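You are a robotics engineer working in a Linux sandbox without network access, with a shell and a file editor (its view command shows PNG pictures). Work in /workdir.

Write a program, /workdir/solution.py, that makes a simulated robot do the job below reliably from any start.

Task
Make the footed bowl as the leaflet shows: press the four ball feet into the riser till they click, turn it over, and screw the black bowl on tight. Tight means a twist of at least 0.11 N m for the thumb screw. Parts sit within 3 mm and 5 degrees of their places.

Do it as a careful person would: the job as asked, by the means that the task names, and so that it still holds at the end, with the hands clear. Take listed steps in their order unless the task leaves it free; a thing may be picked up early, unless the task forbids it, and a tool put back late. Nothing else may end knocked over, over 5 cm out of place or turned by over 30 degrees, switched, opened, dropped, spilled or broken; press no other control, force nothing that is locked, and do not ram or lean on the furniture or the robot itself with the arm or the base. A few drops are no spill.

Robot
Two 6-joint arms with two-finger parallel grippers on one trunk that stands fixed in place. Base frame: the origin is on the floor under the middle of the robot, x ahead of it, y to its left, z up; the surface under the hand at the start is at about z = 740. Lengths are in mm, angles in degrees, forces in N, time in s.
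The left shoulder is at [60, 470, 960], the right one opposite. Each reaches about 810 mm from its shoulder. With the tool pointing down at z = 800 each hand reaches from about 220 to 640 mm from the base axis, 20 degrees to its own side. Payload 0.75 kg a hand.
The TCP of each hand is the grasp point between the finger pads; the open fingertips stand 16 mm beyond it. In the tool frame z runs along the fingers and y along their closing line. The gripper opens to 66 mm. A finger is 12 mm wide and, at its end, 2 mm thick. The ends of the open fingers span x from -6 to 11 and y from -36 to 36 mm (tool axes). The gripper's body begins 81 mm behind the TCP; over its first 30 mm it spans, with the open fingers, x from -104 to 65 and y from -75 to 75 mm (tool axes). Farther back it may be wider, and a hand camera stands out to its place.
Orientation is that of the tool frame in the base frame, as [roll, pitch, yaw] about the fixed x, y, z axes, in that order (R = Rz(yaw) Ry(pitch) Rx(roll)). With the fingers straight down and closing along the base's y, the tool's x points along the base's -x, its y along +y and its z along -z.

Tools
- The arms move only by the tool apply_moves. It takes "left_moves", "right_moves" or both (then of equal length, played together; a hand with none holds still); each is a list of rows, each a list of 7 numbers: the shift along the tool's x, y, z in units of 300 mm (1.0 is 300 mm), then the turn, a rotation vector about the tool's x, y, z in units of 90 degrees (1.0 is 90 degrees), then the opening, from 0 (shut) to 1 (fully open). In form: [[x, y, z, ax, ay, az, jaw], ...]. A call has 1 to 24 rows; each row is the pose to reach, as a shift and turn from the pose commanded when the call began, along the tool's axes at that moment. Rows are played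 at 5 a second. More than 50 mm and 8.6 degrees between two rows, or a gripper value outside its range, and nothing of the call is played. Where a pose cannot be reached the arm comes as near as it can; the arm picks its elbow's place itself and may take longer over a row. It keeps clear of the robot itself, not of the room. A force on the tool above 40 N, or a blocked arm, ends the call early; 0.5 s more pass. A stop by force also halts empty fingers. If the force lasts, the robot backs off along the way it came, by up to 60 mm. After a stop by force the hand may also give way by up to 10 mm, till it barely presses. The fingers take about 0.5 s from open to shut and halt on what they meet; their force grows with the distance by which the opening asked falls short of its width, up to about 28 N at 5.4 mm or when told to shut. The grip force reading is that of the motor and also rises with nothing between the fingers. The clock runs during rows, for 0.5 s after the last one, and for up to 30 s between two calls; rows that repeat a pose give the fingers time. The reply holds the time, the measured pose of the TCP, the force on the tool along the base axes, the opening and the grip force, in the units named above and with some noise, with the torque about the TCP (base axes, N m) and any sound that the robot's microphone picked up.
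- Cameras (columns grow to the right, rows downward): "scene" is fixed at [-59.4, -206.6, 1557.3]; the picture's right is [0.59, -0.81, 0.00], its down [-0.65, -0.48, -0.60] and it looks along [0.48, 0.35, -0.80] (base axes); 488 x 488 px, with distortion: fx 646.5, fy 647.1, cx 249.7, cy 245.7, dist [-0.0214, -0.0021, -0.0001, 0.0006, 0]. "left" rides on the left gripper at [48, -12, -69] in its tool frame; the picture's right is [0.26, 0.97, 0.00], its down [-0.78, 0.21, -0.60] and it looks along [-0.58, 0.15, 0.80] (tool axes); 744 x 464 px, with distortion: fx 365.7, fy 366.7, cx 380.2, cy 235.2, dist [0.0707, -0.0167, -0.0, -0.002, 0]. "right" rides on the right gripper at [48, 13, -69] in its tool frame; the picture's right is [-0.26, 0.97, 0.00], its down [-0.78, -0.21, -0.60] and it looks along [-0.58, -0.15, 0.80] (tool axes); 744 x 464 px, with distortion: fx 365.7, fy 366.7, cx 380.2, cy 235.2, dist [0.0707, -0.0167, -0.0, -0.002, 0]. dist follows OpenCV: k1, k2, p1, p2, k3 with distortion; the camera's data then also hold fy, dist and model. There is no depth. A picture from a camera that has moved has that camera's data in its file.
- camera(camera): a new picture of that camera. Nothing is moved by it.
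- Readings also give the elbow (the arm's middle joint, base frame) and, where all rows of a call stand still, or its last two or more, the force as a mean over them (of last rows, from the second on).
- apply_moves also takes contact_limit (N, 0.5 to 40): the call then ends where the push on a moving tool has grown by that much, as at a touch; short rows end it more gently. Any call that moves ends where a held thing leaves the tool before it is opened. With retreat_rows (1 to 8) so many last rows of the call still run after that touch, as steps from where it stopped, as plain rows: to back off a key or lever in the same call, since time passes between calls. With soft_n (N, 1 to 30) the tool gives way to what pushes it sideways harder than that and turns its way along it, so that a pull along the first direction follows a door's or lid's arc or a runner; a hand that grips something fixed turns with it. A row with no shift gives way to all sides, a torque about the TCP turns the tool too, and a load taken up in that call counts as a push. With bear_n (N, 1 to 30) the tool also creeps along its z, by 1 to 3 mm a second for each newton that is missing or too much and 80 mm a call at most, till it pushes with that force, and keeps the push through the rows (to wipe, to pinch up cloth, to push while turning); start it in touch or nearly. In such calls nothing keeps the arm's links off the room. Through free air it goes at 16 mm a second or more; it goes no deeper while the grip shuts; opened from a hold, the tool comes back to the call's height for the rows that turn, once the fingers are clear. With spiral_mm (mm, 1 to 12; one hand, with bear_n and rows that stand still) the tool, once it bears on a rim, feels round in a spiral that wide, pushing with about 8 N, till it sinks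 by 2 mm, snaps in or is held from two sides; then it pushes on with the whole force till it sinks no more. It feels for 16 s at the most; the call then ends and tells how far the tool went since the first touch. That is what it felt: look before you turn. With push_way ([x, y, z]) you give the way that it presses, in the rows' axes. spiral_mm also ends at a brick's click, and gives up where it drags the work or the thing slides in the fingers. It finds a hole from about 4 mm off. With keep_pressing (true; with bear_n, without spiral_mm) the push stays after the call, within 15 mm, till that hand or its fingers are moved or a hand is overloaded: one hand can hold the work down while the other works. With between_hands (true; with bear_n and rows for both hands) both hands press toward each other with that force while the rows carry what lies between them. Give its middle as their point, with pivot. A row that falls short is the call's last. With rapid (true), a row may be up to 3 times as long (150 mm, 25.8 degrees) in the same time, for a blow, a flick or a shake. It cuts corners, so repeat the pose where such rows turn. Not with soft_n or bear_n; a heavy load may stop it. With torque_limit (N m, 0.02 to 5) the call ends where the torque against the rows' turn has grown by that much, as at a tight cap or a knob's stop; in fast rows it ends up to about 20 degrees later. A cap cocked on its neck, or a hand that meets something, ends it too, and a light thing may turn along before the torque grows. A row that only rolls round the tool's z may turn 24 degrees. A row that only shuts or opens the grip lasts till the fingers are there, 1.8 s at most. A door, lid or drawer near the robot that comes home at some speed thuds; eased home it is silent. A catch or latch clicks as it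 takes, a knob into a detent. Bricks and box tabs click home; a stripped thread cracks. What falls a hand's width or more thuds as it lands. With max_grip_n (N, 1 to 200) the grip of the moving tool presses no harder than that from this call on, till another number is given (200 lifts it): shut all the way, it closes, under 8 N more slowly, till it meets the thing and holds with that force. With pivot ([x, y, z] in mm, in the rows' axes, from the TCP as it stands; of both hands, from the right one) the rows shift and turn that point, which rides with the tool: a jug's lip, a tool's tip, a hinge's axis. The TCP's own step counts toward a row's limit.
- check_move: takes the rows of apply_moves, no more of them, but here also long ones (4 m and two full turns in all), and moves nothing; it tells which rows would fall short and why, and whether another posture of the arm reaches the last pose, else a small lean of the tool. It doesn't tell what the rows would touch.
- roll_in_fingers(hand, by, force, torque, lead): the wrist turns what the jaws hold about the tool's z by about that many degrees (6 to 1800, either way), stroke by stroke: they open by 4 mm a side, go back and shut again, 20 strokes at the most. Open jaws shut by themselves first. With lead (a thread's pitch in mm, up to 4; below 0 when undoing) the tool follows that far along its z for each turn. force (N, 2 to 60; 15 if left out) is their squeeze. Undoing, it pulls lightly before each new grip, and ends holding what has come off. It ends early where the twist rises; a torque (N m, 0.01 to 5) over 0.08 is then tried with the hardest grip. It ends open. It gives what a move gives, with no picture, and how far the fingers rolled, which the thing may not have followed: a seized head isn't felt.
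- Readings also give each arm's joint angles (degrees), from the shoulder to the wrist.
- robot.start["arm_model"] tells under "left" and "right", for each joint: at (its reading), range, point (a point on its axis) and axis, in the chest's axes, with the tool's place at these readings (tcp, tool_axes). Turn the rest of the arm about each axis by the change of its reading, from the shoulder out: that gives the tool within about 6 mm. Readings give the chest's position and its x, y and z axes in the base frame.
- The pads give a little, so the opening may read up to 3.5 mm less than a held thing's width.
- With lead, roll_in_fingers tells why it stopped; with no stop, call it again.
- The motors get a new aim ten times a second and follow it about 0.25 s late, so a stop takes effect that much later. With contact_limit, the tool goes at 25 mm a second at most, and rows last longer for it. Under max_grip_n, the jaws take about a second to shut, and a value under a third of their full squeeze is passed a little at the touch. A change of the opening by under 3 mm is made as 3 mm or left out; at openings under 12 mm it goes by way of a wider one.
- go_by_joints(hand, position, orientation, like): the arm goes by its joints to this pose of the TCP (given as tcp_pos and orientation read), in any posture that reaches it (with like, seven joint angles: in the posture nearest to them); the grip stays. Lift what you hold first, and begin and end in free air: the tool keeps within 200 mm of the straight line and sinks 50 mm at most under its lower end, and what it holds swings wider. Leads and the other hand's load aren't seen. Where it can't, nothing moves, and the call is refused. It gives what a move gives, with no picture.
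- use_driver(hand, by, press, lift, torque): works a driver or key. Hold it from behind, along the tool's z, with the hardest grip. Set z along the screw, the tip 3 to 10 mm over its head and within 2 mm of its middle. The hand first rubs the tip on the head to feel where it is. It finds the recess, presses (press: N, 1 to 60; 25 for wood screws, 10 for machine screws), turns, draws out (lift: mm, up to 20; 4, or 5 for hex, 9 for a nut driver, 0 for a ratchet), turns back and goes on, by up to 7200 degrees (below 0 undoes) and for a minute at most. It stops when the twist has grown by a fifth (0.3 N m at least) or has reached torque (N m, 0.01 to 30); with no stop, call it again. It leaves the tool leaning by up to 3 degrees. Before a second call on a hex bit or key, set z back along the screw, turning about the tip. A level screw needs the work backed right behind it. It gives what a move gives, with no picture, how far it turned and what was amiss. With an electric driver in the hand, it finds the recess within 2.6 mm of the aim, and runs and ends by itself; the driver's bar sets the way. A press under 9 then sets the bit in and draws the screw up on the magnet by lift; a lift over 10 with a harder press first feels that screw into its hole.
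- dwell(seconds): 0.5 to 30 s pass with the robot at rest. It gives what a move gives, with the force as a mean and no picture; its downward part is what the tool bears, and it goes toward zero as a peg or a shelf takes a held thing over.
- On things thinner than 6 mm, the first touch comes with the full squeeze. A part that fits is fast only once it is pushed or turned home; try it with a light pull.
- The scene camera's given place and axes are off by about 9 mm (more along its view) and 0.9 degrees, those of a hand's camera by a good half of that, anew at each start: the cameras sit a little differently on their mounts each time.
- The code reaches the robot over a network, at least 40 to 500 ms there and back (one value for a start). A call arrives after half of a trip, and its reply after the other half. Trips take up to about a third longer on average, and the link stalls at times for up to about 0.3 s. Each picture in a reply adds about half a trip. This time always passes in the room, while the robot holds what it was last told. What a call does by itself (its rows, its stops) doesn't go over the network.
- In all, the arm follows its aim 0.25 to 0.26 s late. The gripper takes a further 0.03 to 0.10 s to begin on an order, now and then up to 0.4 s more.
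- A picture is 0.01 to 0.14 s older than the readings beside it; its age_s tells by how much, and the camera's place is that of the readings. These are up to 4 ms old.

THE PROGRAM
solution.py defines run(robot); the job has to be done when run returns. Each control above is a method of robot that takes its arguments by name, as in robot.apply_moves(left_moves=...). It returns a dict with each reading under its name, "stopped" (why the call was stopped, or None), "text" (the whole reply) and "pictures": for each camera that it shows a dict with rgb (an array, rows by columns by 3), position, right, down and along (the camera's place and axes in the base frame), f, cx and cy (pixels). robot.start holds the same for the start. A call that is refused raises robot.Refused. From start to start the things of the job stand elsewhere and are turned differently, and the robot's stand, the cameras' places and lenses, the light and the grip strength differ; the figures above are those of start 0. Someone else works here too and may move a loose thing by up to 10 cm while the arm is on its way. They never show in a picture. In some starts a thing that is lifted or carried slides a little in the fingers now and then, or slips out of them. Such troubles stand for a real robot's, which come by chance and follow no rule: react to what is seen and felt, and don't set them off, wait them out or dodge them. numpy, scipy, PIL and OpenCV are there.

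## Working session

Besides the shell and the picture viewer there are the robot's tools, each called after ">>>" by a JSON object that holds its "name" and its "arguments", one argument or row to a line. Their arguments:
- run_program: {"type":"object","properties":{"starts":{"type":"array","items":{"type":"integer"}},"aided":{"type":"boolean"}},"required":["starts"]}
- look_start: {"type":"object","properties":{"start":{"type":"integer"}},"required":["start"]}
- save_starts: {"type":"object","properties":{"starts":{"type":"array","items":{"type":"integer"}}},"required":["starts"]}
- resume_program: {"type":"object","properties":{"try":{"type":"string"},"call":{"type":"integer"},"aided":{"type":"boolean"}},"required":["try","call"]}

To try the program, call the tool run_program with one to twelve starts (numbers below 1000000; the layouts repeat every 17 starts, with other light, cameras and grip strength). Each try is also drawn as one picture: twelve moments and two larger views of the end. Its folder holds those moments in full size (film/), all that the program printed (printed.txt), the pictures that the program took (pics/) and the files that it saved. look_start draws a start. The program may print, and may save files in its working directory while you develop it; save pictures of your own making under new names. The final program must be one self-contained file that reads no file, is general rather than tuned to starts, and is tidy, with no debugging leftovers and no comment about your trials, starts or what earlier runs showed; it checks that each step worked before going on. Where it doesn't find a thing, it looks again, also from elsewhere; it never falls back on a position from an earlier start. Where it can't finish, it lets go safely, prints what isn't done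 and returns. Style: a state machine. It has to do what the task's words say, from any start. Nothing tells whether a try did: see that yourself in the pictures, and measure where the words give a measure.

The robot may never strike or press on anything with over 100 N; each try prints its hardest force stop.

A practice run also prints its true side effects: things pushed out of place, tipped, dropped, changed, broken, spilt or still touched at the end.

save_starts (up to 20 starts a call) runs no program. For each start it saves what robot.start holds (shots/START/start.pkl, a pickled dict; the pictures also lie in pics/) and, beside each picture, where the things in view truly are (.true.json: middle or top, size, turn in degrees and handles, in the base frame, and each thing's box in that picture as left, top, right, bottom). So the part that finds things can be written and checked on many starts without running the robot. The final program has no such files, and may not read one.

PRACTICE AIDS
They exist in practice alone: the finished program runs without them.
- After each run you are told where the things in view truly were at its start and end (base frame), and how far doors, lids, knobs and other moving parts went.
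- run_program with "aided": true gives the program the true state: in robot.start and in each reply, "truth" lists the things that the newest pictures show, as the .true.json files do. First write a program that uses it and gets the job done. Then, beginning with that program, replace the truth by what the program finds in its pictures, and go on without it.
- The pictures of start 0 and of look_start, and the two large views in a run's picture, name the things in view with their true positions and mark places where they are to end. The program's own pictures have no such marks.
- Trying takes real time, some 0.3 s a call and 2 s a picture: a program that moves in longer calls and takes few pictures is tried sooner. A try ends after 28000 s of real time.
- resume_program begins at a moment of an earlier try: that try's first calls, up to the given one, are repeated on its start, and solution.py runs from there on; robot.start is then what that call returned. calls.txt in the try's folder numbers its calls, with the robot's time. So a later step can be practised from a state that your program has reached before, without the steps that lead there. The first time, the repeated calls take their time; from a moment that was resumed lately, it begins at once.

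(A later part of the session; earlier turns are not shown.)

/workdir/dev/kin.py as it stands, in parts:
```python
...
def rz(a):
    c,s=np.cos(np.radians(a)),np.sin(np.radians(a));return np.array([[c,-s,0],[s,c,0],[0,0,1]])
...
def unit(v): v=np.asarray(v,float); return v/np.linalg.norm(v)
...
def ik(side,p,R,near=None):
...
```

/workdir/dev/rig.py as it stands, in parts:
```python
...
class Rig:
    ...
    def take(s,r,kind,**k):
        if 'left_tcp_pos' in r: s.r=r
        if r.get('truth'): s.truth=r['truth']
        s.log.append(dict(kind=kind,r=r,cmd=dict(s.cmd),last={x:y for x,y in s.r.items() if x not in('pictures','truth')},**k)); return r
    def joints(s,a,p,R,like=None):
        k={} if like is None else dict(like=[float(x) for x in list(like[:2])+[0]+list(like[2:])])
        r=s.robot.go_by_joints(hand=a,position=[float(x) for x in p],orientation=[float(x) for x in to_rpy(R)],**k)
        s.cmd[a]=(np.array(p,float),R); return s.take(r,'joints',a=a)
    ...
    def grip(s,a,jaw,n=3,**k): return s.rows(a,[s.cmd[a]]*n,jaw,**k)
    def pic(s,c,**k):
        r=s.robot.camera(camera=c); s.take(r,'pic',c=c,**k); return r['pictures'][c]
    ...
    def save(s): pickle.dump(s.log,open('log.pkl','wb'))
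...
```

```bash
cd /workdir; head -45 runs/004_start0/printed.txt; cat > dev/mont.py <<'E'
import sys,cv2,numpy as np,glob,os
out=sys.argv[1]; cols=int(sys.argv[2]); sc=float(sys.argv[3]); fs=sys.argv[4:]
ims=[]
for f in fs:
    im=cv2.imread(f); im=cv2.resize(im,None,fx=sc,fy=sc,interpolation=cv2.INTER_AREA if sc<1 else cv2.INTER_CUBIC)
    cv2.putText(im,os.path.basename(f)[:-4],(3,14),0,.5,(0,0,255),1); ims.append(im)
h=max(i.shape[0] for i in ims);w=max(i.shape[1] for i in ims)
ims=[np.pad(i,((0,h-i.shape[0]),(0,w-i.shape[1]),(0,0))) for i in ims]
while len(ims)%cols: ims.append(np.zeros_like(ims[0]))
cv2.imwrite(out,np.vstack([np.hstack(ims[i:i+cols]) for i in range(0,len(ims),cols)]))
E
python3 dev/mont.py tmp/a.png 4 0.5 $(ls runs/004_start0/pics/*left.png | tail -n +2)
```

```text
[51.08 47.08 43.38  0.   89.55 -0.  ] dq [-0.08  0.62  0.92 -0.1   0.25  0.4 ] [-0.08  0.72  0.72 -0.1   0.25  0.4 ] dp [ -1.83   4.12 -10.4 ] [-4.0, 4.9, -0.5]
[51.08 46.17 56.62  0.   77.2  -0.  ] dq [-0.18  1.03 -0.52 -0.1   0.6   0.4 ] [-0.18  1.03 -0.32 -0.1   0.5   0.4 ] dp [-0.05  2.94 -7.7 ] [1.0, -1.3, 2.2]
[51.08 47.47 64.15  0.   68.38 -0.  ] dq [-0.18  0.73 -0.25 -0.1   0.52  0.4 ] [-0.18  0.83 -0.15 -0.1   0.42  0.4 ] dp [-0.16  3.66 -6.1 ] [0.3, -1.1, 0.8]
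[ 51.08  42.47  71.69  -0.    65.84 -45.  ] dq [-0.18  2.13  0.01 -0.1   0.06  0.4 ] [-0.18  2.13  0.11 -0.1  -0.04  0.3 ] dp [ -2.4   6.4 -18.9] [2.2, -3.2, -1.2]
[ 51.08  42.47  71.69  -0.    65.84 -90.  ] dq [-0.18  2.03  0.21 -0.2   0.06  0.6 ] [-0.18  2.03  0.21 -0.2   0.06  0.5 ] dp [ -2.6   6.9 -18.5] [1.3, -1.8, -1.2]
[51.08 42.47 71.69  0.   65.84 45.  ] dq [-0.18  2.03  0.21 -0.    0.16 -0.6 ] [-0.18  1.93  0.11 -0.    0.36 -0.4 ] dp [ -3.8   6.8 -18.1] [0.3, 0.5, -0.5]
[51.08 42.47 71.69  0.   65.84 90.  ] dq [-0.18  1.93  0.21  0.1  -0.14 -0.8 ] [-0.18  1.93  0.21  0.1  -0.14 -0.6 ] dp [ -2.9   5.3 -17.5] [2.3, -3.6, -1.2]
[ 51.08  42.47  71.69   0.    65.84 160.  ] dq [-0.18  1.83  0.21 -0.2  -0.04 -0.2 ] [-0.18  1.83  0.21 -0.2  -0.04 -0.1 ] dp [ -2.8   6.2 -17.3] [1.7, -1.5, -1.0]
[ 51.08  56.42  43.17  -0.   100.41   0.  ] dq [ 0.02  0.78  0.73 -0.1  -0.21  0.2 ] [ 0.02  0.78  0.63 -0.1  -0.21  0.2 ] dp [-2.12  3.52 -9.1 ] [-4.0, 2.7, 0.8]
no ik
[51.08 31.97 94.13 -0.   33.89 -0.  ] dq [-0.28  2.13 -0.23 -0.4   0.51  0.2 ] [-0.28  2.13 -0.13 -0.4   0.51  0.2 ] dp [ -1.5   7.2 -18. ] [2.5, -1.7, -0.9]
[ 51.08  27.09 115.58 180.     2.67 180.  ] dq [  -0.38    1.81   -0.28 -180.7    -4.57 -179.4 ] [  -0.38    1.81   -0.08 -180.6    -4.97 -179.3 ] dp [ -1.44   6.64 -15.4 ] [1.5, -1.4, -1.1]
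[ 60.46  29.78 110.08 -74.39  25.05 105.02] dq [-0.26  0.52  0.62  0.89  0.05 -0.82] [-0.26  0.52  0.62  0.39  0.05 -0.52] dp [-1.64  6.74 -7.3 ] [-0.4, 1.3, 1.0]
[  41.7    29.78  110.08   74.39   25.05 -105.02] dq [ 0.5   0.62 -0.08 -0.59 -0.25  0.52] [ 0.4   0.62 -0.08 -0.49 -0.25  0.42] dp [-3.74 -0.46 -5.3 ] [0.5, -0.8, 1.8]
[  51.08   28.35  107.07    0.      9.58 -160.  ] dq [-0.28  1.25  0.63 -1.2   0.32  1.3 ] [-0.28  1.25  0.63 -1.4   0.32  1.3 ] dp [ -3.1   8.7 -14.5] [0.3, 0.8, 0.3]
[ 66.55  42.03  80.39 -38.39  66.86 113.96] dq [-0.35  0.47  0.91  0.29 -0.36 -0.16] [-0.35  0.67  0.71  0.29 -0.26 -0.16] dp [-0.67  6.4  -8.8 ] [-1.2, 2.2, 2.4]
[  35.62   42.03   80.39   38.39   66.86 -113.96] dq [ 0.48  0.87  0.01 -0.69 -0.06  0.66] [ 0.48  0.87  0.01 -0.59 -0.06  0.66] dp [-4.3   0.67 -7.8 ] [-0.8, 0.6, 0.6]
[ 40.21  40.08  63.99   0.    75.93 -10.87] dq [-0.41  2.22  0.51  0.1   0.17 -0.23] [-0.31  2.12  0.51 -0.    0.27 -0.13] dp [ -3.5    6.58 -21.6 ] [0.3, -0.3, -2.0]
[63.33 28.35 84.72 -0.   66.93 12.25] dq [ 0.07  2.15 -0.22  0.1   0.37 -0.35] [ 0.07  2.05 -0.12  0.1   0.27 -0.25] dp [ -2.4    3.14 -15.9 ] [1.2, -4.5, -0.7]
[51.08 46.17 56.62  0.   77.2  -0.  ] dq [ 0.02  0.43  1.28 -0.   -0.3   0.3 ] [ 0.02  0.53  1.08 -0.   -0.2   0.2 ] dp [-3.65  4.24 -9.9 ] [-2.6, 2.9, 0.2]
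[0 0 2] dq [ 0.02  0.64  0.95 -0.   -0.19  0.1 ] dp [ -3.25   3.84 -10.9 ] [402.6  45.5 849.1] [-3.2, 3.6, 0.2]
[0 0 2] dq [ 0.02  0.85  1.13 -0.   -0.38  0.1 ] dp [ -3.55   4.34 -12.8 ] [402.3  46.  849.2] [-2.2, 3.1, -0.3]
[0 0 2] dq [ 0.02  0.97  0.91 -0.   -0.08  0.1 ] dp [ -3.75   4.54 -13.1 ] [402.1  46.2 850.9] [-3.1, 3.7, -0.9]
[0 0 2] dq [ 0.02  1.07  1.1  -0.   -0.37  0.1 ] dp [ -3.85   4.74 -15.  ] [402.   46.4 851. ] [-2.6, 2.2, -2.1]
[0 0 2] dq [ 0.02  1.18  1.19 -0.   -0.37  0.1 ] dp [ -4.35   5.14 -16.9 ] [401.5  46.8 851.1] [-1.4, 2.4, -1.0]
[0 0 2] dq [ 0.02  1.28  0.88 -0.   -0.17  0.1 ] dp [ -3.95   4.64 -16.8 ] [401.9  46.3 853.2] [-1.7, 1.9, -0.2]
[ 0  0 -2] dq [ 0.02  1.18  0.69 -0.    0.13  0.1 ] dp [ -3.75   4.54 -14.4 ] [402.1  46.2 853.6] [-2.0, 1.9, 0.1]
[ 0  0 -2] dq [ 0.02  1.07  0.5  -0.    0.03  0.1 ] dp [ -2.85   3.34 -12.2 ] [403.   45.  853.8] [0.2, -0.5, 0.2]
[ 0  0 -2] dq [ 0.02  0.97  0.31 -0.    0.02  0.1 ] dp [ -2.35   2.84 -10.1 ] [403.5  44.5 853.9] [-0.3, 0.4, 0.0]
[ 0  0 -2] dq [ 0.02  0.85  0.13 -0.    0.12  0.1 ] dp [-1.95  2.34 -8.2 ] [403.9  44.  853.8] [0.4, -0.8, 0.3]
[ 0  0 -2] dq [ 0.02  0.74 -0.05 -0.    0.31  0.1 ] dp [-1.65  2.04 -6.4 ] [404.2  43.7 853.6] [-0.8, 0.8, 1.1]
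[ 0  0 -2] dq [ 0.02  0.73 -0.12 -0.    0.2   0.1 ] dp [-0.95  1.34 -6.2 ] [404.9  43.  851.8] [-0.9, 0.5, 0.3]
[ 0  0 -2] dq [ 0.02  0.81 -0.19 -0.    0.19  0.1 ] dp [-0.75  1.24 -6.  ] [405.1  42.9 850. ] [0.4, 0.0, 1.6]
[ 0  0 -2] dq [ 0.02  0.69 -0.06 -0.    0.17  0.1 ] dp [-1.15  1.64 -5.4 ] [404.7  43.3 848.6] [0.0, -0.8, 1.1]
[ 1.26 -1.56  0.  ] dq [ 0.02  0.57  0.81 -0.   -0.09  0.1 ] dp [-3.   3.9 -9.2] [404.1  44.  844.8] [-2.2, 3.7, 0.6]
[ 1.26 -1.56  0.  ] dq [ 0.02  0.55  1.   -0.   -0.25  0.1 ] dp [-3.06  4.45 -9.9 ] [405.3  43.  844.1] [-3.3, 4.4, 0.1]
[ 1.26 -1.56  0.  ] dq [ 0.02  0.51  1.22 -0.   -0.23  0.1 ] dp [ -3.62   4.51 -10.1 ] [406.   41.5 843.9] [-2.5, 4.3, -0.5]
[ 1.26 -1.56  0.  ] dq [ 0.02  0.57  1.05 -0.   -0.12  0.1 ] dp [ -3.27   4.17 -10.2 ] [407.6  39.6 843.8] [-2.8, 4.6, -0.1]
[ 1.26 -1.56  0.  ] dq [ 0.02  0.71  1.02 -0.   -0.13  0.1 ] dp [ -3.53   4.12 -10.7 ] [408.6  38.  843.3] [-2.8, 4.1, -0.2]
[ 1.26 -1.56  0.  ] dq [ 0.02  0.74  0.91 -0.   -0.24  0.1 ] dp [ -3.18   3.88 -11.1 ] [410.2  36.2 842.9] [-4.2, 4.8, 0.2]
[-1.26  1.56 -0.  ] dq [ 0.02  1.21  0.32 -0.   -0.13  0.1 ] dp [ -2.13   2.62 -12.9 ] [410.   36.5 841.1] [2.2, -1.4, 0.1]
[-1.26  1.56 -0.  ] dq [ 0.02  1.77  0.15 -0.   -0.02  0.1 ] dp [ -2.87   3.57 -17.3 ] [408.   39.  836.7] [2.2, -3.1, -0.6]
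[-1.26  1.56 -0.  ] dq [ 0.02  2.21  0.22 -0.   -0.03  0.1 ] dp [ -3.42   4.31 -21.8 ] [406.2  41.3 832.2] [3.3, -5.4, -1.4]
[-1.26  1.56 -0.  ] dq [ 0.02  2.45 -0.1  -0.    0.15  0.1 ] dp [ -2.96   3.95 -22.2 ] [405.4  42.5 831.8] [4.1, -4.7, -0.7]
[-1.26  1.56 -0.  ] dq [ 0.02  2.27 -0.09 -0.    0.11  0.1 ] dp [ -3.1   4.1 -21.1] [404.   44.2 832.9] [4.1, -4.8, -0.6]
```

View /workdir/tmp/a.png

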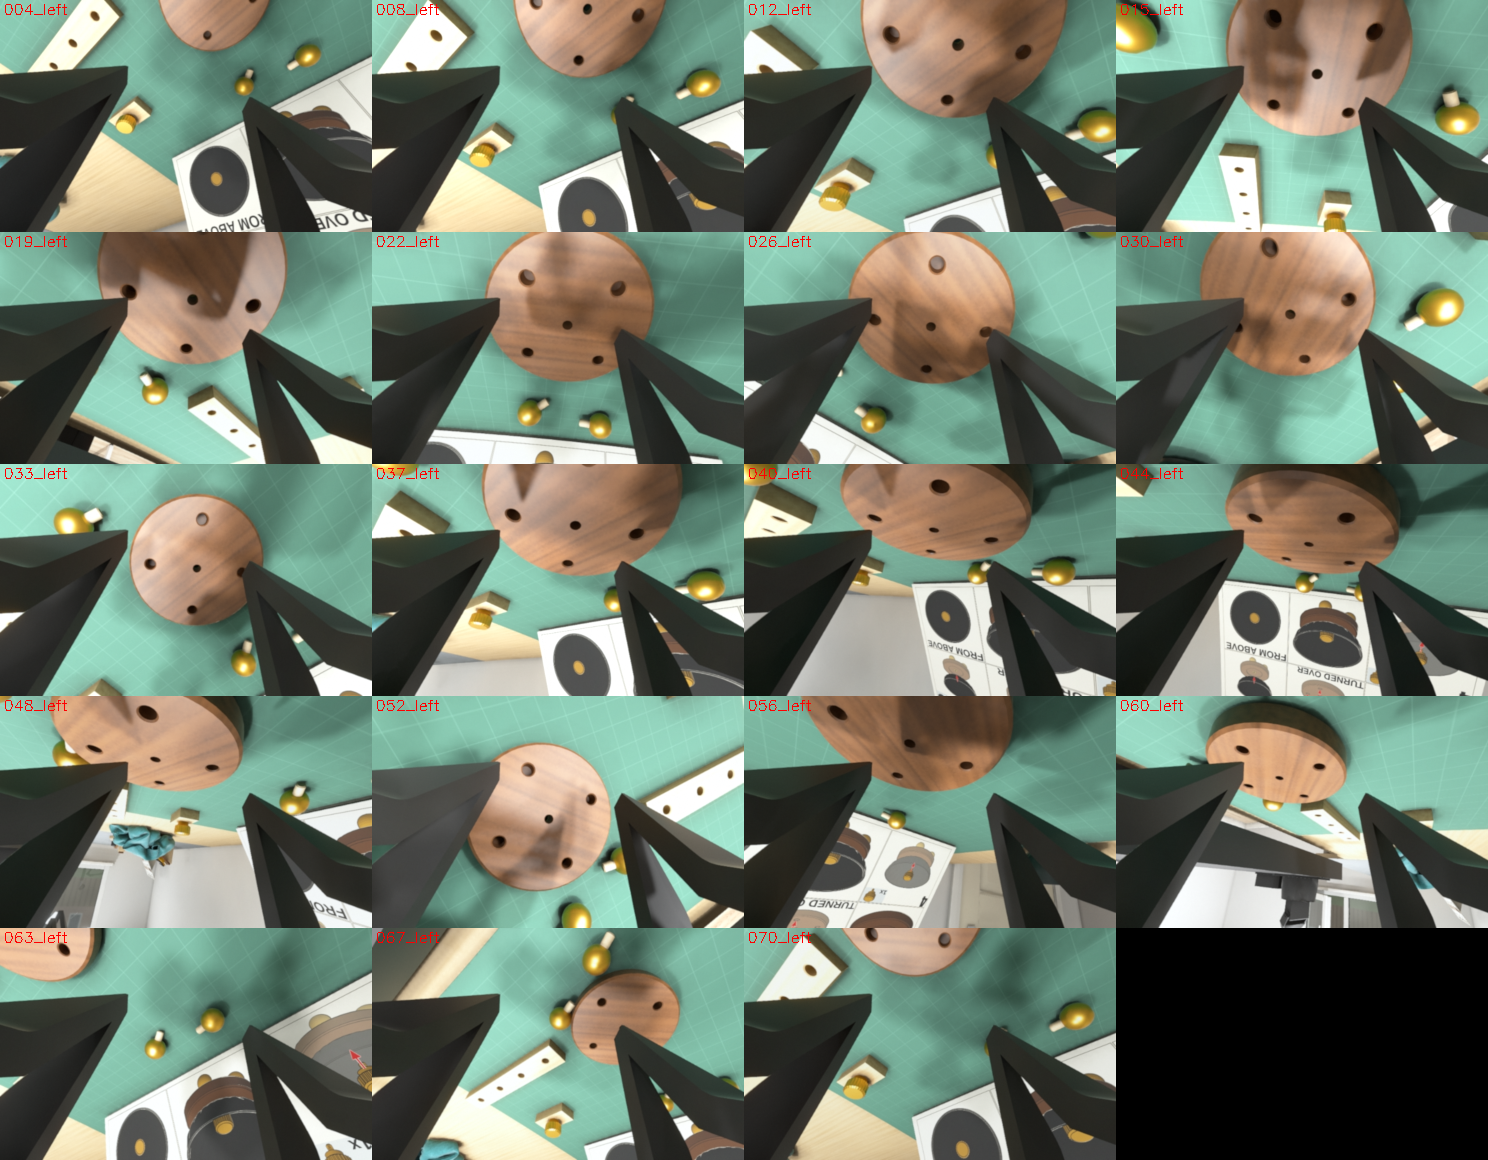

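```bash
cd /workdir; cat > dev/cam.py <<'E'
import numpy as np, cv2, pickle
from kin import *
class Cam:
    def __init__(s,p):
        s.rgb=p['rgb']; s.pos=np.array(p['position'],float)
        M=np.array([p['right'],p['down'],p['along']],float).T; u,_,v=np.linalg.svd(M); s.R=u@v
        s.K=np.array([[p['f'],0,p['cx']],[0,p.get('fy',p['f']),p['cy']],[0,0,1.]]); s.D=np.array(p.get('dist',[0]*5),float)
    def pc(s,X):
        X=np.atleast_2d(X); x=X[:,0]/X[:,2]; y=X[:,1]/X[:,2]; r=x*x+y*y; k1,k2,p1,p2,k3=s.D
        g=1+k1*r+k2*r*r+k3*r**3
        return np.c_[s.K[0,0]*(x*g+2*p1*x*y+p2*(r+2*x*x))+s.K[0,2],s.K[1,1]*(y*g+p1*(r+2*y*y)+2*p2*x*y)+s.K[1,2]]
    def proj(s,X): return s.pc((np.atleast_2d(X)-s.pos)@s.R)
    def rayc(s,uv):
        n=cv2.undistortPoints(np.asarray(uv,float).reshape(-1,1,2),s.K,s.D).reshape(-1,2); n=np.c_[n,np.ones(len(n))]
        return n/np.linalg.norm(n,axis=1)[:,None]
    def onz(s,uv,z):
        d=s.rayc(uv)@s.R.T; return s.pos+d*((z-s.pos[2])/d[:,2])[:,None]
    def ortho(s,c,half,z,res):
        n=int(2*half/res); g=(np.arange(n)-n/2+.5)*res
        X=np.stack([np.repeat(c[0]-g,n),np.tile(c[1]-g,n),np.full(n*n,z)],1)
        uv=s.proj(X).astype(np.float32).reshape(n,n,2)
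        return cv2.remap(s.rgb,uv[...,0],uv[...,1],cv2.INTER_LINEAR)
def pics(run):
    L=pickle.load(open(f'/workdir/runs/{run}/log.pkl','rb'))
    return [(e,Cam(e['r']['pictures'][e['c']])) for e in L if e['kind']=='pic']
E
cat > tmp/o.py <<'E'
import sys; sys.path.insert(0,'/workdir/dev')
from cam import *
ims=[]
for e,c in pics('004_start0')[:12]:
    t=[t for t in e['r']['truth'] if t['name']=='round riser']; print(t[0]['centre'],t[0]['yaw'])
    im=c.ortho([387,65],90,767,.5)[:,:,::-1].copy(); cv2.circle(im,(180,180),110,(0,0,255),1); ims.append(im)
cv2.imwrite('tmp/a.png',np.vstack([np.hstack(ims[i:i+4]) for i in (0,4,8)]))
E
python3 tmp/o.py
```

```text
[387.0, 65.0, 758.0] -89.0
[387.0, 65.0, 758.0] -89.0
[387.0, 65.0, 758.0] -89.0
[387.0, 65.0, 758.0] -89.0
[387.0, 65.0, 758.0] -89.0
[387.0, 65.0, 758.0] -89.0
[387.0, 65.0, 758.0] -89.0
[387.0, 65.0, 758.0] -89.0
[387.0, 65.0, 758.0] -89.0
[387.0, 65.0, 758.0] -89.0
[387.0, 65.0, 758.0] -89.0
[383.0, 69.0, 758.0] -88.0
```

View /workdir/tmp/a.png

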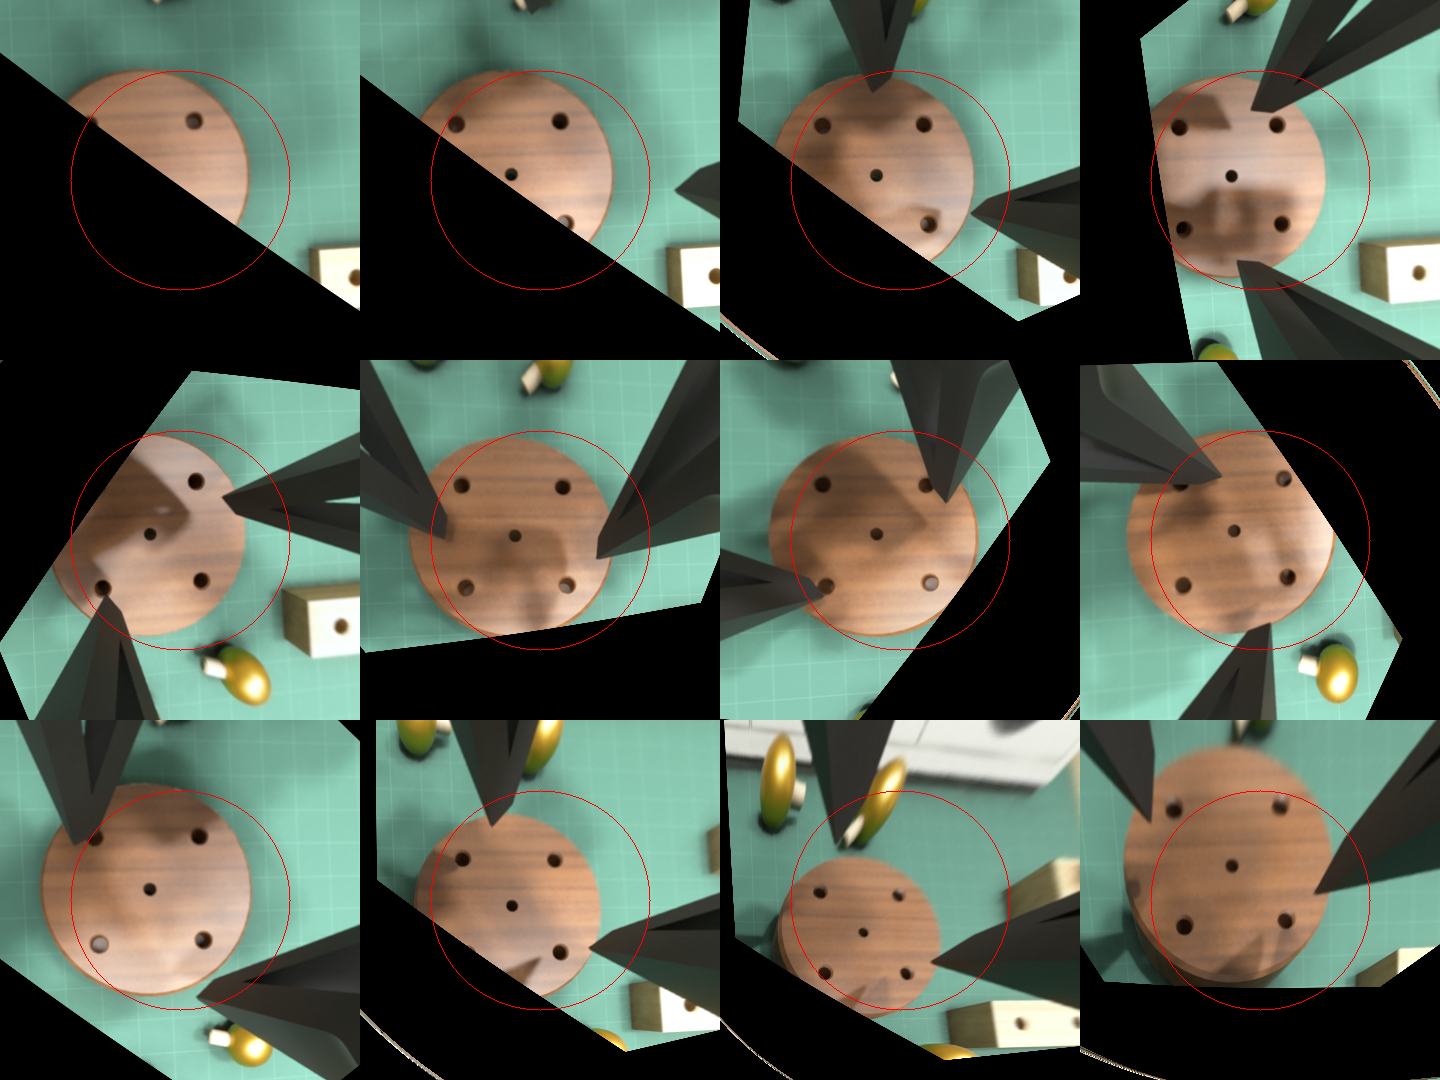

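```bash
cd /workdir; cat > dev/truecam.py <<'E'
# offline tool: true camera pose from riser holes + mat grid
from cam import *
from scipy.optimize import least_squares
from scipy import ndimage as ndi
import copy
def moved(c,x):
    d=copy.copy(c); d.pos=c.pos+x[:3]; d.R=ev(x[3:6])@c.R; return d
def blobs(c,ctr,z=767):
    res=.4; half=90
    im=c.ortho(ctr,half,z,res).astype(np.float32); g=np.log(im[...,0]+8)
    s=ndi.gaussian_filter
    k=cv2.getStructuringElement(cv2.MORPH_ELLIPSE,(31,31))
    bh=cv2.morphologyEx(s(g,1),cv2.MORPH_BLACKHAT,k)
    cl=cv2.morphologyEx(im,cv2.MORPH_CLOSE,k)
    m=(bh>.45)&(cl[...,0]>1.15*cl[...,1])&(cl[...,1]<cl[...,0]*.85)
    m=ndi.binary_fill_holes(m); l,n=ndi.label(m); out=[]
    for i in range(1,n+1):
        yy,xx=np.nonzero(l==i); A=len(yy)*res*res
        if 14<A<90:
            w=np.linalg.eigvalsh(np.cov(yy,xx))
            if w[0]/w[1]>.5: out.append([ctr[0]+half-(yy.mean()+.5)*res,ctr[1]+half-(xx.mean()+.5)*res,z,A])
    return np.array(out)
def ridges(c):
    im=c.rgb.astype(np.float32); g=np.log(ndi.gaussian_filter(im.mean(2),0)+5)
    sm=cv2.GaussianBlur(im,(0,0),2)
    green=(sm[...,1]>sm[...,0]*1.12)&(sm[...,1]>60)&(sm[...,1]>sm[...,2]*1.02)
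    green=ndi.binary_erosion(green,iterations=6)
    sg=1.5; D=lambda a,b: ndi.gaussian_filter(g,sg,order=(a,b))
    gx,gy,xx,xy,yy=D(0,1),D(1,0),D(0,2),D(1,1),D(2,0)
    t=(xx+yy)/2; d=np.hypot((xx-yy)/2,xy); l=t-d; l2=t+d
    a=.5*np.arctan2(2*xy,xx-yy)+np.pi/2; nx,ny=np.cos(a),np.sin(a)
    off=-(gx*nx+gy*ny)/np.minimum(l,-1e-9)
    m=green&(l<-.002)&(abs(l2)<-.4*l)&(abs(off)<.6)
    y,x=np.nonzero(m)
    return np.c_[x+off[m]*nx[m],y+off[m]*ny[m]],np.c_[nx[m],ny[m]],-l[m]
E
cat > tmp/o.py <<'E'
import sys; sys.path.insert(0,'/workdir/dev')
from truecam import *
np.set_printoptions(precision=2,suppress=True,linewidth=160)
ims=[]
for e,c in pics('004_start0')[:11]:
    b=blobs(c,[387,75]); print(b.round(1).tolist())
    uv,n,w=ridges(c); P=c.onz(uv,749)
    im=c.ortho([387,75],150,749,.6)[:,:,::-1].copy()
    for p in P:
        r,cc=int((537-p[0])/.6),int((225-p[1])/.6)
        if 0<=r<500 and 0<=cc<500: im[r,cc]=(0,0,255)
    ims.append(im)
cv2.imwrite('tmp/a.png',np.hstack([ims[1],ims[5],ims[8]]))
E
python3 tmp/o.py
```

```text
[[416.5, 57.8, 767.0, 54.1]]
[[416.3, 54.8, 767.0, 56.6], [414.8, 106.8, 767.0, 52.5], [389.7, 79.3, 767.0, 33.4]]
[[414.6, 53.1, 767.0, 50.2], [414.1, 103.6, 767.0, 48.5], [389.2, 76.7, 767.0, 32.8], [364.8, 50.3, 767.0, 54.1]]
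[[423.3, 67.3, 767.0, 16.2], [414.4, 56.5, 767.0, 50.4], [413.1, 105.4, 767.0, 49.6], [364.9, 54.2, 767.0, 45.4], [362.3, 103.1, 767.0, 49.3], [345.1, 74.4, 767.0, 15.4]]
[[389.9, 79.9, 767.0, 29.8], [366.6, 54.4, 767.0, 50.4]]
[[414.2, 104.0, 767.0, 50.4], [413.3, 53.6, 767.0, 48.8], [389.0, 77.4, 767.0, 28.2], [364.6, 50.8, 767.0, 34.9], [363.1, 102.0, 767.0, 47.8]]
[[414.6, 103.6, 767.0, 49.6], [414.1, 52.4, 767.0, 36.3], [389.8, 76.6, 767.0, 30.1], [365.7, 50.7, 767.0, 24.0]]
[[417.5, 52.9, 767.0, 45.3], [391.5, 77.7, 767.0, 30.1], [368.1, 51.0, 767.0, 52.8], [364.2, 103.2, 767.0, 49.6]]
[[418.6, 55.4, 767.0, 50.6], [392.2, 80.1, 767.0, 33.9]]
[[407.3, 103.6, 767.0, 46.7], [406.7, 57.8, 767.0, 38.7], [384.0, 78.9, 767.0, 28.6], [360.7, 55.0, 767.0, 45.0]]
[[390.6, 105.0, 767.0, 29.1], [388.8, 66.0, 767.0, 21.8], [370.7, 83.2, 767.0, 17.4], [350.2, 102.4, 767.0, 34.9], [349.9, 61.8, 767.0, 28.8]]
```

View /workdir/tmp/a.png

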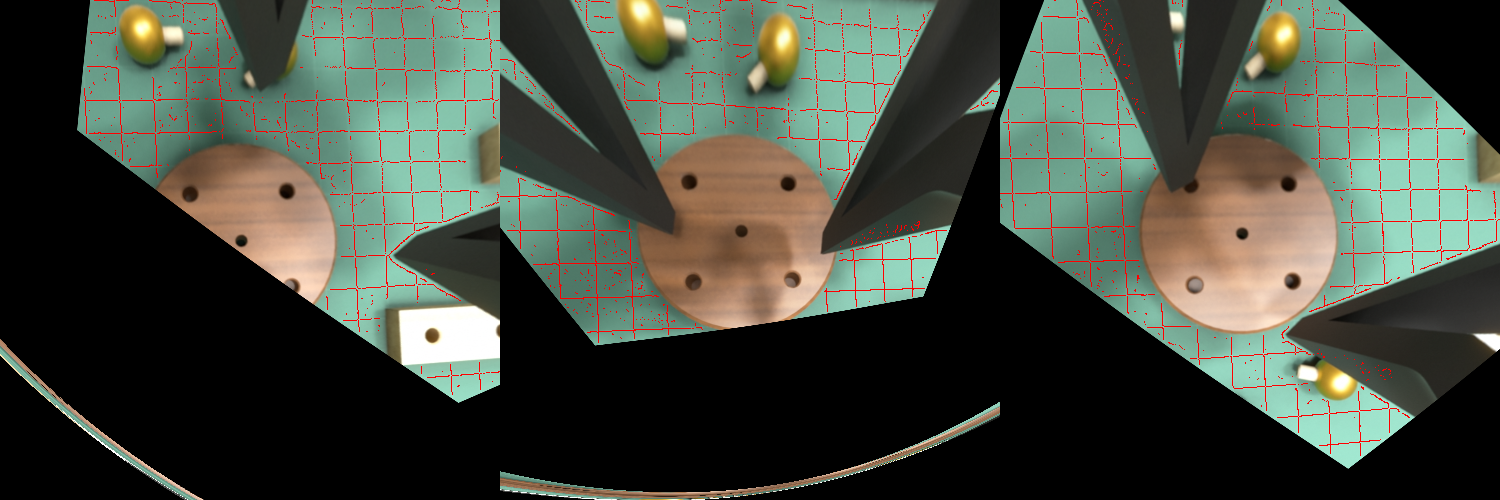

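```bash
cd /workdir; cat >> dev/truecam.py <<'E'
def gridfit(c,yaw,z=749,pitch=(20,20),verbose=False):
    uv,n,w=ridges(c)
    if len(uv)<300: return None
    t=np.c_[-n[:,1],n[:,0]]
    a=c.rayc(uv); b=c.rayc(uv+t); N=np.cross(a,b); N/=np.linalg.norm(N,axis=1)[:,None]
    R=rz(-yaw)@c.R   # board frame
    ok=(a@R.T)[:,2]<-.35; a,N,w,uv=a[ok],N[ok],w[ok],uv[ok]
    w=np.minimum(w,np.percentile(w,80)); w=w/w.mean()
    for s in (.15,.1,.06,.04,.03,.03,.02,.02):
        M=N@R.T; k=(abs(M[:,1])<abs(M[:,0])).astype(int); d=np.eye(3)[k]
        r=(M*d).sum(1); J=np.cross(M,d); W=w/(1+(r/s)**2)**2
        R=Rot.from_rotvec(-np.linalg.solve(J.T@(J*W[:,None]),J.T@(W*r))).as_matrix()@R
    ok=abs(r)<.1; a,k,w=a[ok],k[ok],w[ok]; k=1-k  # k = coordinate that is constant
    A=a@R.T; u=(A[np.arange(len(A)),k]/-A[:,2]); P=np.array(pitch)[k]
    h0=c.pos[2]-z; hs=np.arange(h0-30,h0+30,.25)
    S=np.array([[ (w[k==j]*np.exp(2j*np.pi*h*u[k==j]/pitch[j])).sum() for j in (0,1)] for h in hs])
    i=abs(S).sum(1).argmax(); h=hs[i]; o=-np.angle(S[i])/2/np.pi*np.array(pitch)
    if verbose: print('sep h',hs[abs(S).argmax(0)],abs(S[i]).sum()/w.sum())
    for s in (2,1.5,1,.7,.5,.4,.3,.3):
        A=a@R.T; ii=np.arange(len(A)); u=A[ii,k]/-A[:,2]; r=o[k]+h*u; r=r-np.round(r/P)*P
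        e=np.eye(3)[k]; gA=h*(e+u[:,None]*[0,0,1])/-A[:,2:3]
        J=np.c_[np.cross(A,gA),k==0,k==1,u]; sc=np.linalg.norm(gA,axis=1)/150
        W=w/sc**2/(1+(r/sc/s)**2)**2
        x=-np.linalg.solve(J.T@(J*W[:,None]),J.T@(W*r))
        R=Rot.from_rotvec(x[:3]).as_matrix()@R; o=o+x[3:5]; h+=x[5]
    return dict(R=rz(yaw)@R,o=o,h=h,inl=(abs(r/sc)<.6).mean(),n=len(r))
E
cat > tmp/o.py <<'E'
import sys; sys.path.insert(0,'/workdir/dev')
from truecam import *
np.set_printoptions(precision=2,suppress=True,linewidth=160)
ims=[]
for e,c in pics('004_start0'):
    f=gridfit(c,1.,verbose=True)
    if not f: continue
    print(f['n'],round(f['inl'],2),'h',round(f['h'],1),round(c.pos[2]-749,1),'rot',rv(f['R']@c.R.T))
    b=blobs(c,[387,75])
    if len(b):
        d=copy.copy(c); d.R=rz(-1)@f['R']; d.pos=np.r_[f['o'],f['h']+749]
        print('     ',d.onz(c.proj(b[:,:3]),767)[:,:2].round(1).tolist())
E
python3 tmp/o.py
```

```text
sep h [234.8 234.3] 0.9708521711883797
5149 0.98 h 233.1 228.8 rot [-4.54 -0.35 -2.17]
      [[36.9, -34.4]]
sep h [178.05 178.55] 0.9289270748090174
4972 0.98 h 175.5 171.3 rot [-4.46 -0.43 -1.93]
      [[56.8, -34.5], [56.7, 19.0], [30.1, -7.6]]
sep h [128.8  129.05] 0.9508109194549541
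4448 0.98 h 127.0 122.8 rot [-4.42 -0.44 -1.72]
      [[56.6, -34.4], [56.5, 19.1], [30.1, -7.6], [3.2, -34.6]]
sep h [125.2 126.7] 0.9468456360527601
4725 0.98 h 124.2 120.7 rot [-3.81 -0.58 -1.63]
      [[46.7, -62.7], [36.8, -74.2], [36.6, -20.6], [-16.8, -74.0], [-16.6, -20.5], [-36.6, -50.5]]
sep h [125.6  125.85] 0.9766476135020308
5103 0.98 h 124.9 120.1 rot [-3.56 -0.96 -1.64]
      [[-29.7, -27.5], [-56.3, -54.2]]
sep h [129.1 128.1] 0.9516975555075409
4691 0.96 h 127.8 121.1 rot [-4.87 -0.73 -1.63]
      [[76.4, 38.8], [76.5, -14.5], [49.9, 12.5], [23.3, -15.0], [22.9, 39.0]]
sep h [129.9 130.4] 0.9476636262509945
5169 0.96 h 129.6 119.9 rot [-4.95 -1.32 -1.61]
      [[76.6, 58.7], [76.2, 5.8], [49.9, 32.4], [23.3, 6.3]]
sep h [130.9  131.15] 0.9518663528228062
6025 0.95 h 129.9 118.9 rot [-4.34 -1.78 -1.59]
      [[16.8, 25.1], [-9.9, 52.2], [-36.6, 25.1], [-36.5, 78.6]]
sep h [164.25 164.  ] 0.9806042926145488
7137 0.98 h 163.5 161.5 rot [-5.13  0.47 -1.51]
      [[56.6, -54.3], [30.0, -27.5]]
sep h [109.6  110.85] 0.9034751146482428
2715 0.97 h 108.0 102.1 rot [-3.63 -1.43 -1.49]
      [[76.3, -20.8], [76.5, -74.0], [50.1, -47.5], [23.1, -74.1]]
sep h [79.35 76.85] 0.8963357982896271
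1727 0.95 h 75.5 68.6 rot [-2.38 -2.86 -0.51]
      [[96.0, -60.5], [95.8, -113.6], [69.8, -87.4], [42.5, -60.2], [42.5, -113.5]]
sep h [76.4 79.9] 0.9249958567192983
1780 0.97 h 79.4 74.9 rot [-1.81  2.55 -3.03]
      [[132.7, -68.6], [131.3, -15.6], [129.6, -2.5], [106.1, -42.9], [79.3, -69.9], [78.2, -17.0]]
sep h [81.85 83.35] 0.9582296590611482
2312 0.98 h 80.0 76.6 rot [ 0.91 -3.26  1.33]
      [[57.2, -106.7], [30.4, -152.7], [20.9, -117.0], [11.0, -79.8], [1.9, -135.9], [-15.6, -125.9]]
sep h [149.9  150.15] 0.9787692252832694
6323 0.99 h 149.0 134.4 rot [-2.71 -3.18 -0.52]
      [[-28.9, -66.6], [-27.8, 8.7], [-28.4, -28.7], [-66.1, -28.4]]
sep h [95.1 95.1] 0.9373195145239703
3003 0.95 h 94.5 89.1 rot [-3.36  2.2  -3.14]
      [[123.4, 26.6], [118.6, 47.4], [92.7, 0.8], [82.7, 37.5], [71.7, 73.3]]
sep h [94.4  95.65] 0.9745149641511042
3669 0.99 h 94.6 90.9 rot [-2.65 -3.51  0.56]
      [[-58.8, -94.6], [-94.7, -134.3], [-96.9, -97.0], [-98.2, -58.9], [-113.6, -70.0]]
sep h [184.2 184.7] 0.9559421038019904
5391 0.98 h 181.9 178.7 rot [-4.09 -0.98 -1.83]
      [[-38.9, -95.1]]
sep h [193.25 193.25] 0.8984628963445156
5705 0.99 h 188.9 183.5 rot [-4.69  0.48 -1.68]
      [[104.4, -55.1], [100.7, 20.4], [64.7, -19.2]]
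sep h [175.35 175.6 ] 0.9658399439976543
5880 0.98 h 173.5 169.1 rot [-4.48 -0.4  -1.91]
      [[20.8, -15.7]]
```

```bash
cd /workdir; cat > tmp/o.py <<'E'
import sys; sys.path.insert(0,'/workdir/dev')
from truecam import *
np.set_printoptions(precision=2,suppress=True,linewidth=160)
D=[]
O=np.array([387,65,0])-rz(1)@[10.1,12.4,0]
for i,(e,c) in enumerate(pics('004_start0')):
    f=gridfit(c,1.)
    r=e['last']; p=np.array(r['left_tcp_pos']); R=rpy(r['left_orientation']); q=ik('left',p,R,q6(r,'left'))
    if abs(q[4])<8: q=q6(r,'left')
    guess=rz(-1)@(c.pos+[0,-5,0]-O)
    o=f['o']+20*np.round((guess[:2]-f['o'])/20)
    pos=O+rz(1)@np.r_[o,f['h']+749]
    X=R.T@(c.pos-p); RX=R.T@c.R
    Rt=f['R']@RX.T; pt=pos-Rt@X
    print(q.round(0),'dcam',pos-c.pos,'dtcp',pt-p,'rot(arm)',rz(q[0])@rv(Rt@R.T),'tool',rv(R.T@Rt))
    D.append((q,pos,f['R'],X,RX))
pickle.dump(D,open('tmp/D.pkl','wb'))
def model(x,d):
    q,_,_,X,RX=d
    p,R=fk('left',q+x[:6])
    return p+R@(X+x[6:9]),R@ev(x[9:12])@RX
def res(x):
    o=[]
    for d in D:
        p,R=model(x,d); o.append(np.r_[d[1]-p,rv(d[2]@R.T)*4])
    return np.r_[np.ravel(o),x[:6]*.1,x[6:9]*.1,x[9:12]*1]
s=least_squares(res,np.zeros(12),loss='soft_l1'); print(s.x); print(res(s.x)[:-12].reshape(-1,6)/[1,1,1,4,4,4])
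E
python3 tmp/o.py
```

```text
[51. 48. 44. -0. 90.  0.] dcam [-4.24  0.    4.27] dtcp [-4.98 -6.93  6.96] rot(arm) [-2.58 -3.75 -2.17] tool [ 2.54 -3.74  2.24]
[51. 47. 57. -0. 78.  0.] dcam [-4.61 -1.4   4.22] dtcp [-5.13 -8.07  6.93] rot(arm) [-2.48 -3.74 -1.93] tool [ 2.47 -3.72  1.97]
[51. 48. 64. -0. 69.  0.] dcam [-4.23 -2.09  4.16] dtcp [-4.64 -8.57  6.87] rot(arm) [-2.45 -3.71 -1.72] tool [ 2.44 -3.69  1.76]
[ 51.  44.  72.  -0.  66. -45.] dcam [-2.4 -4.2  3.5] dtcp [-3.09 -8.96  6.83] rot(arm) [-1.95 -3.32 -1.63] tool [-0.99 -3.69  1.7 ]
[ 51.  44.  72.  -0.  66. -90.] dcam [-1.99 -6.95  4.81] dtcp [ -1.98 -10.35   6.76] rot(arm) [-1.5  -3.36 -1.64] tool [-3.36 -1.46  1.7 ]
[51. 44. 72. -0. 66. 45.] dcam [-7.22 -2.37  6.66] dtcp [-6.16 -9.69  6.77] rot(arm) [-2.5  -4.24 -1.63] tool [ 4.71 -1.31  1.73]
[51. 44. 72.  0. 66. 89.] dcam [-8.97 -4.18  9.7 ] dtcp [ -6.29 -11.04   7.08] rot(arm) [-2.1  -4.67 -1.61] tool [4.69 2.   1.68]
[ 51.  44.  72.  -0.  66. 160.] dcam [-7.82 -8.48 11.  ] dtcp [ -4.54 -12.97   7.06] rot(arm) [-1.35 -4.49 -1.59] tool [0.33 4.67 1.63]
[ 51.  57.  44.  -0. 100.   0.] dcam [-4.5  -0.9   1.99] dtcp [-5.44 -8.76  2.77] rot(arm) [-3.59 -3.7  -1.51] tool [ 2.81 -3.69  2.7 ]
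[51. 34. 94. -0. 34.  0.] dcam [-4.4  -2.05  5.95] dtcp [-4.36 -6.52 10.15] rot(arm) [-1.19 -3.72 -1.49] tool [ 1.58 -3.72  1.05]
[ 51.  29. 116.  -1.  -2.   1.] dcam [-2.42  0.96  6.9 ] dtcp [-1.79 -0.51 12.23] rot(arm) [ 0.71 -3.65 -0.51] tool [-0.24 -3.65  0.83]
[ 60.  30. 111. -74.  25. 105.] dcam [ 2.21 -1.01  4.5 ] dtcp [ 0.1  -6.01  1.56] rot(arm) [-3.11 -0.31 -3.03] tool [3.95 1.69 0.74]
[  42.   30.  110.   74.   25. -104.] dcam [  0.47 -12.13   3.45] dtcp [  3.56 -11.16   3.72] rot(arm) [ 2.86 -1.81  1.33] tool [-3.44  0.4   1.1 ]
[  51.   29.  108.   -1.   10. -159.] dcam [-7.99 -3.75 14.56] dtcp [-3.77 -7.37 14.67] rot(arm) [ 0.75 -4.1  -0.52] tool [-1.08  3.98  0.83]
[ 66.  43.  81. -38.  67. 114.] dcam [ 3.8  -6.45  5.42] dtcp [  5.19 -11.79   0.19] rot(arm) [-3.37 -2.19 -3.14] tool [3.37 3.49 1.58]
[  36.   43.   80.   38.   67. -113.] dcam [ 1.91 -1.25  3.71] dtcp [ 4.38 -3.01  4.29] rot(arm) [-0.08 -4.4   0.56] tool [-3.93  0.31  2.03]
[ 40.  42.  65.   0.  76. -11.] dcam [-3.35  0.6   3.17] dtcp [-3.11 -5.6   5.96] rot(arm) [-2.51 -3.38 -1.83] tool [ 1.73 -3.78  1.95]
[63. 30. 85.  0. 67. 12.] dcam [-5.6  -4.22  5.38] dtcp [ -7.08 -11.01   7.56] rot(arm) [-2.53 -3.98 -1.68] tool [ 3.24 -3.37  1.78]
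[51. 47. 58.  0. 77.  0.] dcam [-4.21 -1.19  4.38] dtcp [-4.77 -7.86  7.09] rot(arm) [-2.5  -3.74 -1.91] tool [ 2.47 -3.73  1.97]
[ 0.31 -2.74  2.5   2.02 -3.7  -2.24  2.13  1.22  5.86  0.54  0.29  0.05]
[[ -0.02   1.92  -0.55  -0.09  -0.01   0.31]
 [ -0.44   0.83  -0.55  -0.06  -0.02   0.16]
 [ -0.43   0.48  -0.69  -0.08   0.05   0.07]
 [ -0.54  -0.96   0.16   0.06   0.02   0.02]
 [ -0.82  -1.08   0.06   0.06   0.03   0.02]
 [ -0.34   0.02   0.05  -0.15   0.01   0.01]
 [ -0.7    0.61   0.18  -0.14  -0.1    0.03]
 [ -1.39   0.02   0.18  -0.02  -0.08   0.07]
 [  0.04  -0.13  -2.22  -0.24   0.27   0.33]
 [ -1.75  -0.2    0.99   0.03  -0.14  -0.11]
 [ -3.22   2.15   0.18   0.43  -0.69   0.35]
 [ 13.64  -3.14   0.71   0.29  -0.17   0.07]
 [ -1.45 -16.89  -0.42   0.14  -0.43  -0.1 ]
 [ -5.62  -0.3    0.34   0.16  -0.32  -0.14]
 [ 13.38  -5.69   0.25   0.16   0.16   0.1 ]
 [  1.94   5.86  -2.3   -0.15  -0.38   0.01]
 [  0.41   2.8   -0.2    0.07   0.21   0.12]
 [  0.62  -6.04   3.11  -0.22   0.03   0.01]
 [  0.01   0.94  -0.28  -0.07  -0.     0.13]]
```

```bash
cd /workdir; cat > tmp/o2.py <<'E'
import sys; sys.path.insert(0,'/workdir/dev')
from truecam import *
np.set_printoptions(precision=2,suppress=True,linewidth=160)
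D=pickle.load(open('tmp/D.pkl','rb'))
def grav(q):
    p,R,e,w=fk('left',q,True); h=rz(-q[0])[:,0]
    c=w+90*R[:,2]
    return np.array([0,((e-SH['left'])@h*.5*.8+((e+w)/2-SH['left'])@h*.8+(c-SH['left'])@h*1.)/1000,(((w-e)/2)@h*.8+(c-e)@h)/1000,0,0,0]),c,w
def model(x,d):
    q,_,_,X,RX=d
    dq=x[:6].copy()
    if len(x)>12:
        g,c,w=grav(q); F=np.cross(c-w,[0,0,-1])/100
        R3=rz(-q[0])@ry(q[1]+q[2]-90)
        g[3]=F@-R3[:,0]; g[4]=F@(R3@rx(-q[3]))[:,1]
        dq[1:5]+=x[12:16]*g[1:5]
    p,R=fk('left',q+dq)
    return p+R@(X+x[6:9]),R@ev(x[9:12])@RX
def res(x,wrap=True):
    o=[]
    for i,d in enumerate(D):
        p,R=model(x,d); e=rz(-1)@(d[1]-p)
        if i>10: e[:2]=(e[:2]+10)%20-10
        o.append(np.r_[e,rv(d[2]@R.T)*4])
    return np.r_[np.ravel(o),x[:6]*.1,x[6:9]*.1,x[9:12]*1,x[12:]*.1]
for n in (12,16):
    s=least_squares(res,np.r_[[ 0.31,-2.74,2.5,2.02,-3.7,-2.24,2.13,1.22,5.86],np.zeros(n-9)],loss='soft_l1'); print(s.x); r=res(s.x)[:-n].reshape(-1,6)/[1,1,1,4,4,4]; print(r if n==16 else '', r.std(0))
E
python3 tmp/o2.py
```

```text
[ 0.41 -2.25  2.47  2.02 -4.11 -2.16  2.53  1.59  1.43  0.53  0.21  0.04]
 [1.14 2.54 0.9  0.19 0.28 0.19]
[ 0.41 -2.82  2.3   2.01 -4.1  -2.15  2.52  1.55  1.47  0.53  0.16  0.04  0.6   0.56  1.16  0.24]
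[[ 0.04  2.63  0.14 -0.1  -0.01  0.29]
 [-0.06  1.08 -0.05 -0.07 -0.01  0.14]
 [ 0.18  0.41 -0.4  -0.08  0.07  0.05]
 [-0.43 -0.77  0.04  0.12 -0.03  0.01]
 [-0.84 -0.5  -0.04  0.08 -0.11  0.01]
 [ 0.5   0.18 -0.04 -0.2   0.1  -0.  ]
 [ 0.33  1.09  0.14 -0.29 -0.04  0.02]
 [-0.66  1.04  0.15 -0.22 -0.16  0.06]
 [-0.5   1.26 -1.31 -0.21  0.35  0.32]
 [-0.28 -1.39  0.3   0.08 -0.13 -0.11]
 [-0.85 -0.04 -0.63  0.52 -0.69  0.38]
 [-2.05 -4.27  0.08  0.46 -0.6   0.15]
 [-1.36 -0.54 -0.78 -0.24 -0.3  -0.12]
 [-3.53 -1.28 -0.7   0.05 -0.52 -0.08]
 [-2.25 -4.16  0.77  0.3  -0.23  0.07]
 [-0.15  3.28 -1.53 -0.6  -0.24  0.06]
 [ 0.47  3.2  -0.13  0.09  0.23  0.1 ]
 [ 0.77 -5.74  2.14 -0.14  0.12 -0.01]
 [ 0.38  1.18  0.16 -0.08  0.01  0.11]] [1.07 2.37 0.76 0.26 0.26 0.13]
```

```bash
cd /workdir; cat > solution.py <<'E'
import sys; sys.path.insert(0,'/workdir/dev')
from rig import *
from cam import Cam
def run(robot):
    g=Rig(robot); np.set_printoptions(precision=2,suppress=True)
    c=Cam(robot.start['pictures']['scene']); a='left'
    ctr=c.pos+c.R@unit([0.1,-0.15,1])*560; print(ctr)
    v=unit(ctr-c.pos); z=unit(np.array([0,0,-1])+v*v[2])
    for ang,jaw in [(0,0),(0,1),(90,1),(90,.38),(180,0),(-90,.38)]:
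        R=np.array([np.cross(v,z),v,z]).T@rz(ang); p=ctr+z*70
        q=ik(a,p,R); print(q,p)
        if q is None: continue
        try: g.joints(a,p,R,q)
        except robot.Refused as e: print(e); continue
        g.grip(a,jaw,4); g.pic('scene'); g.pic('left')
    g.save()
E
```

```text
(no output)
```

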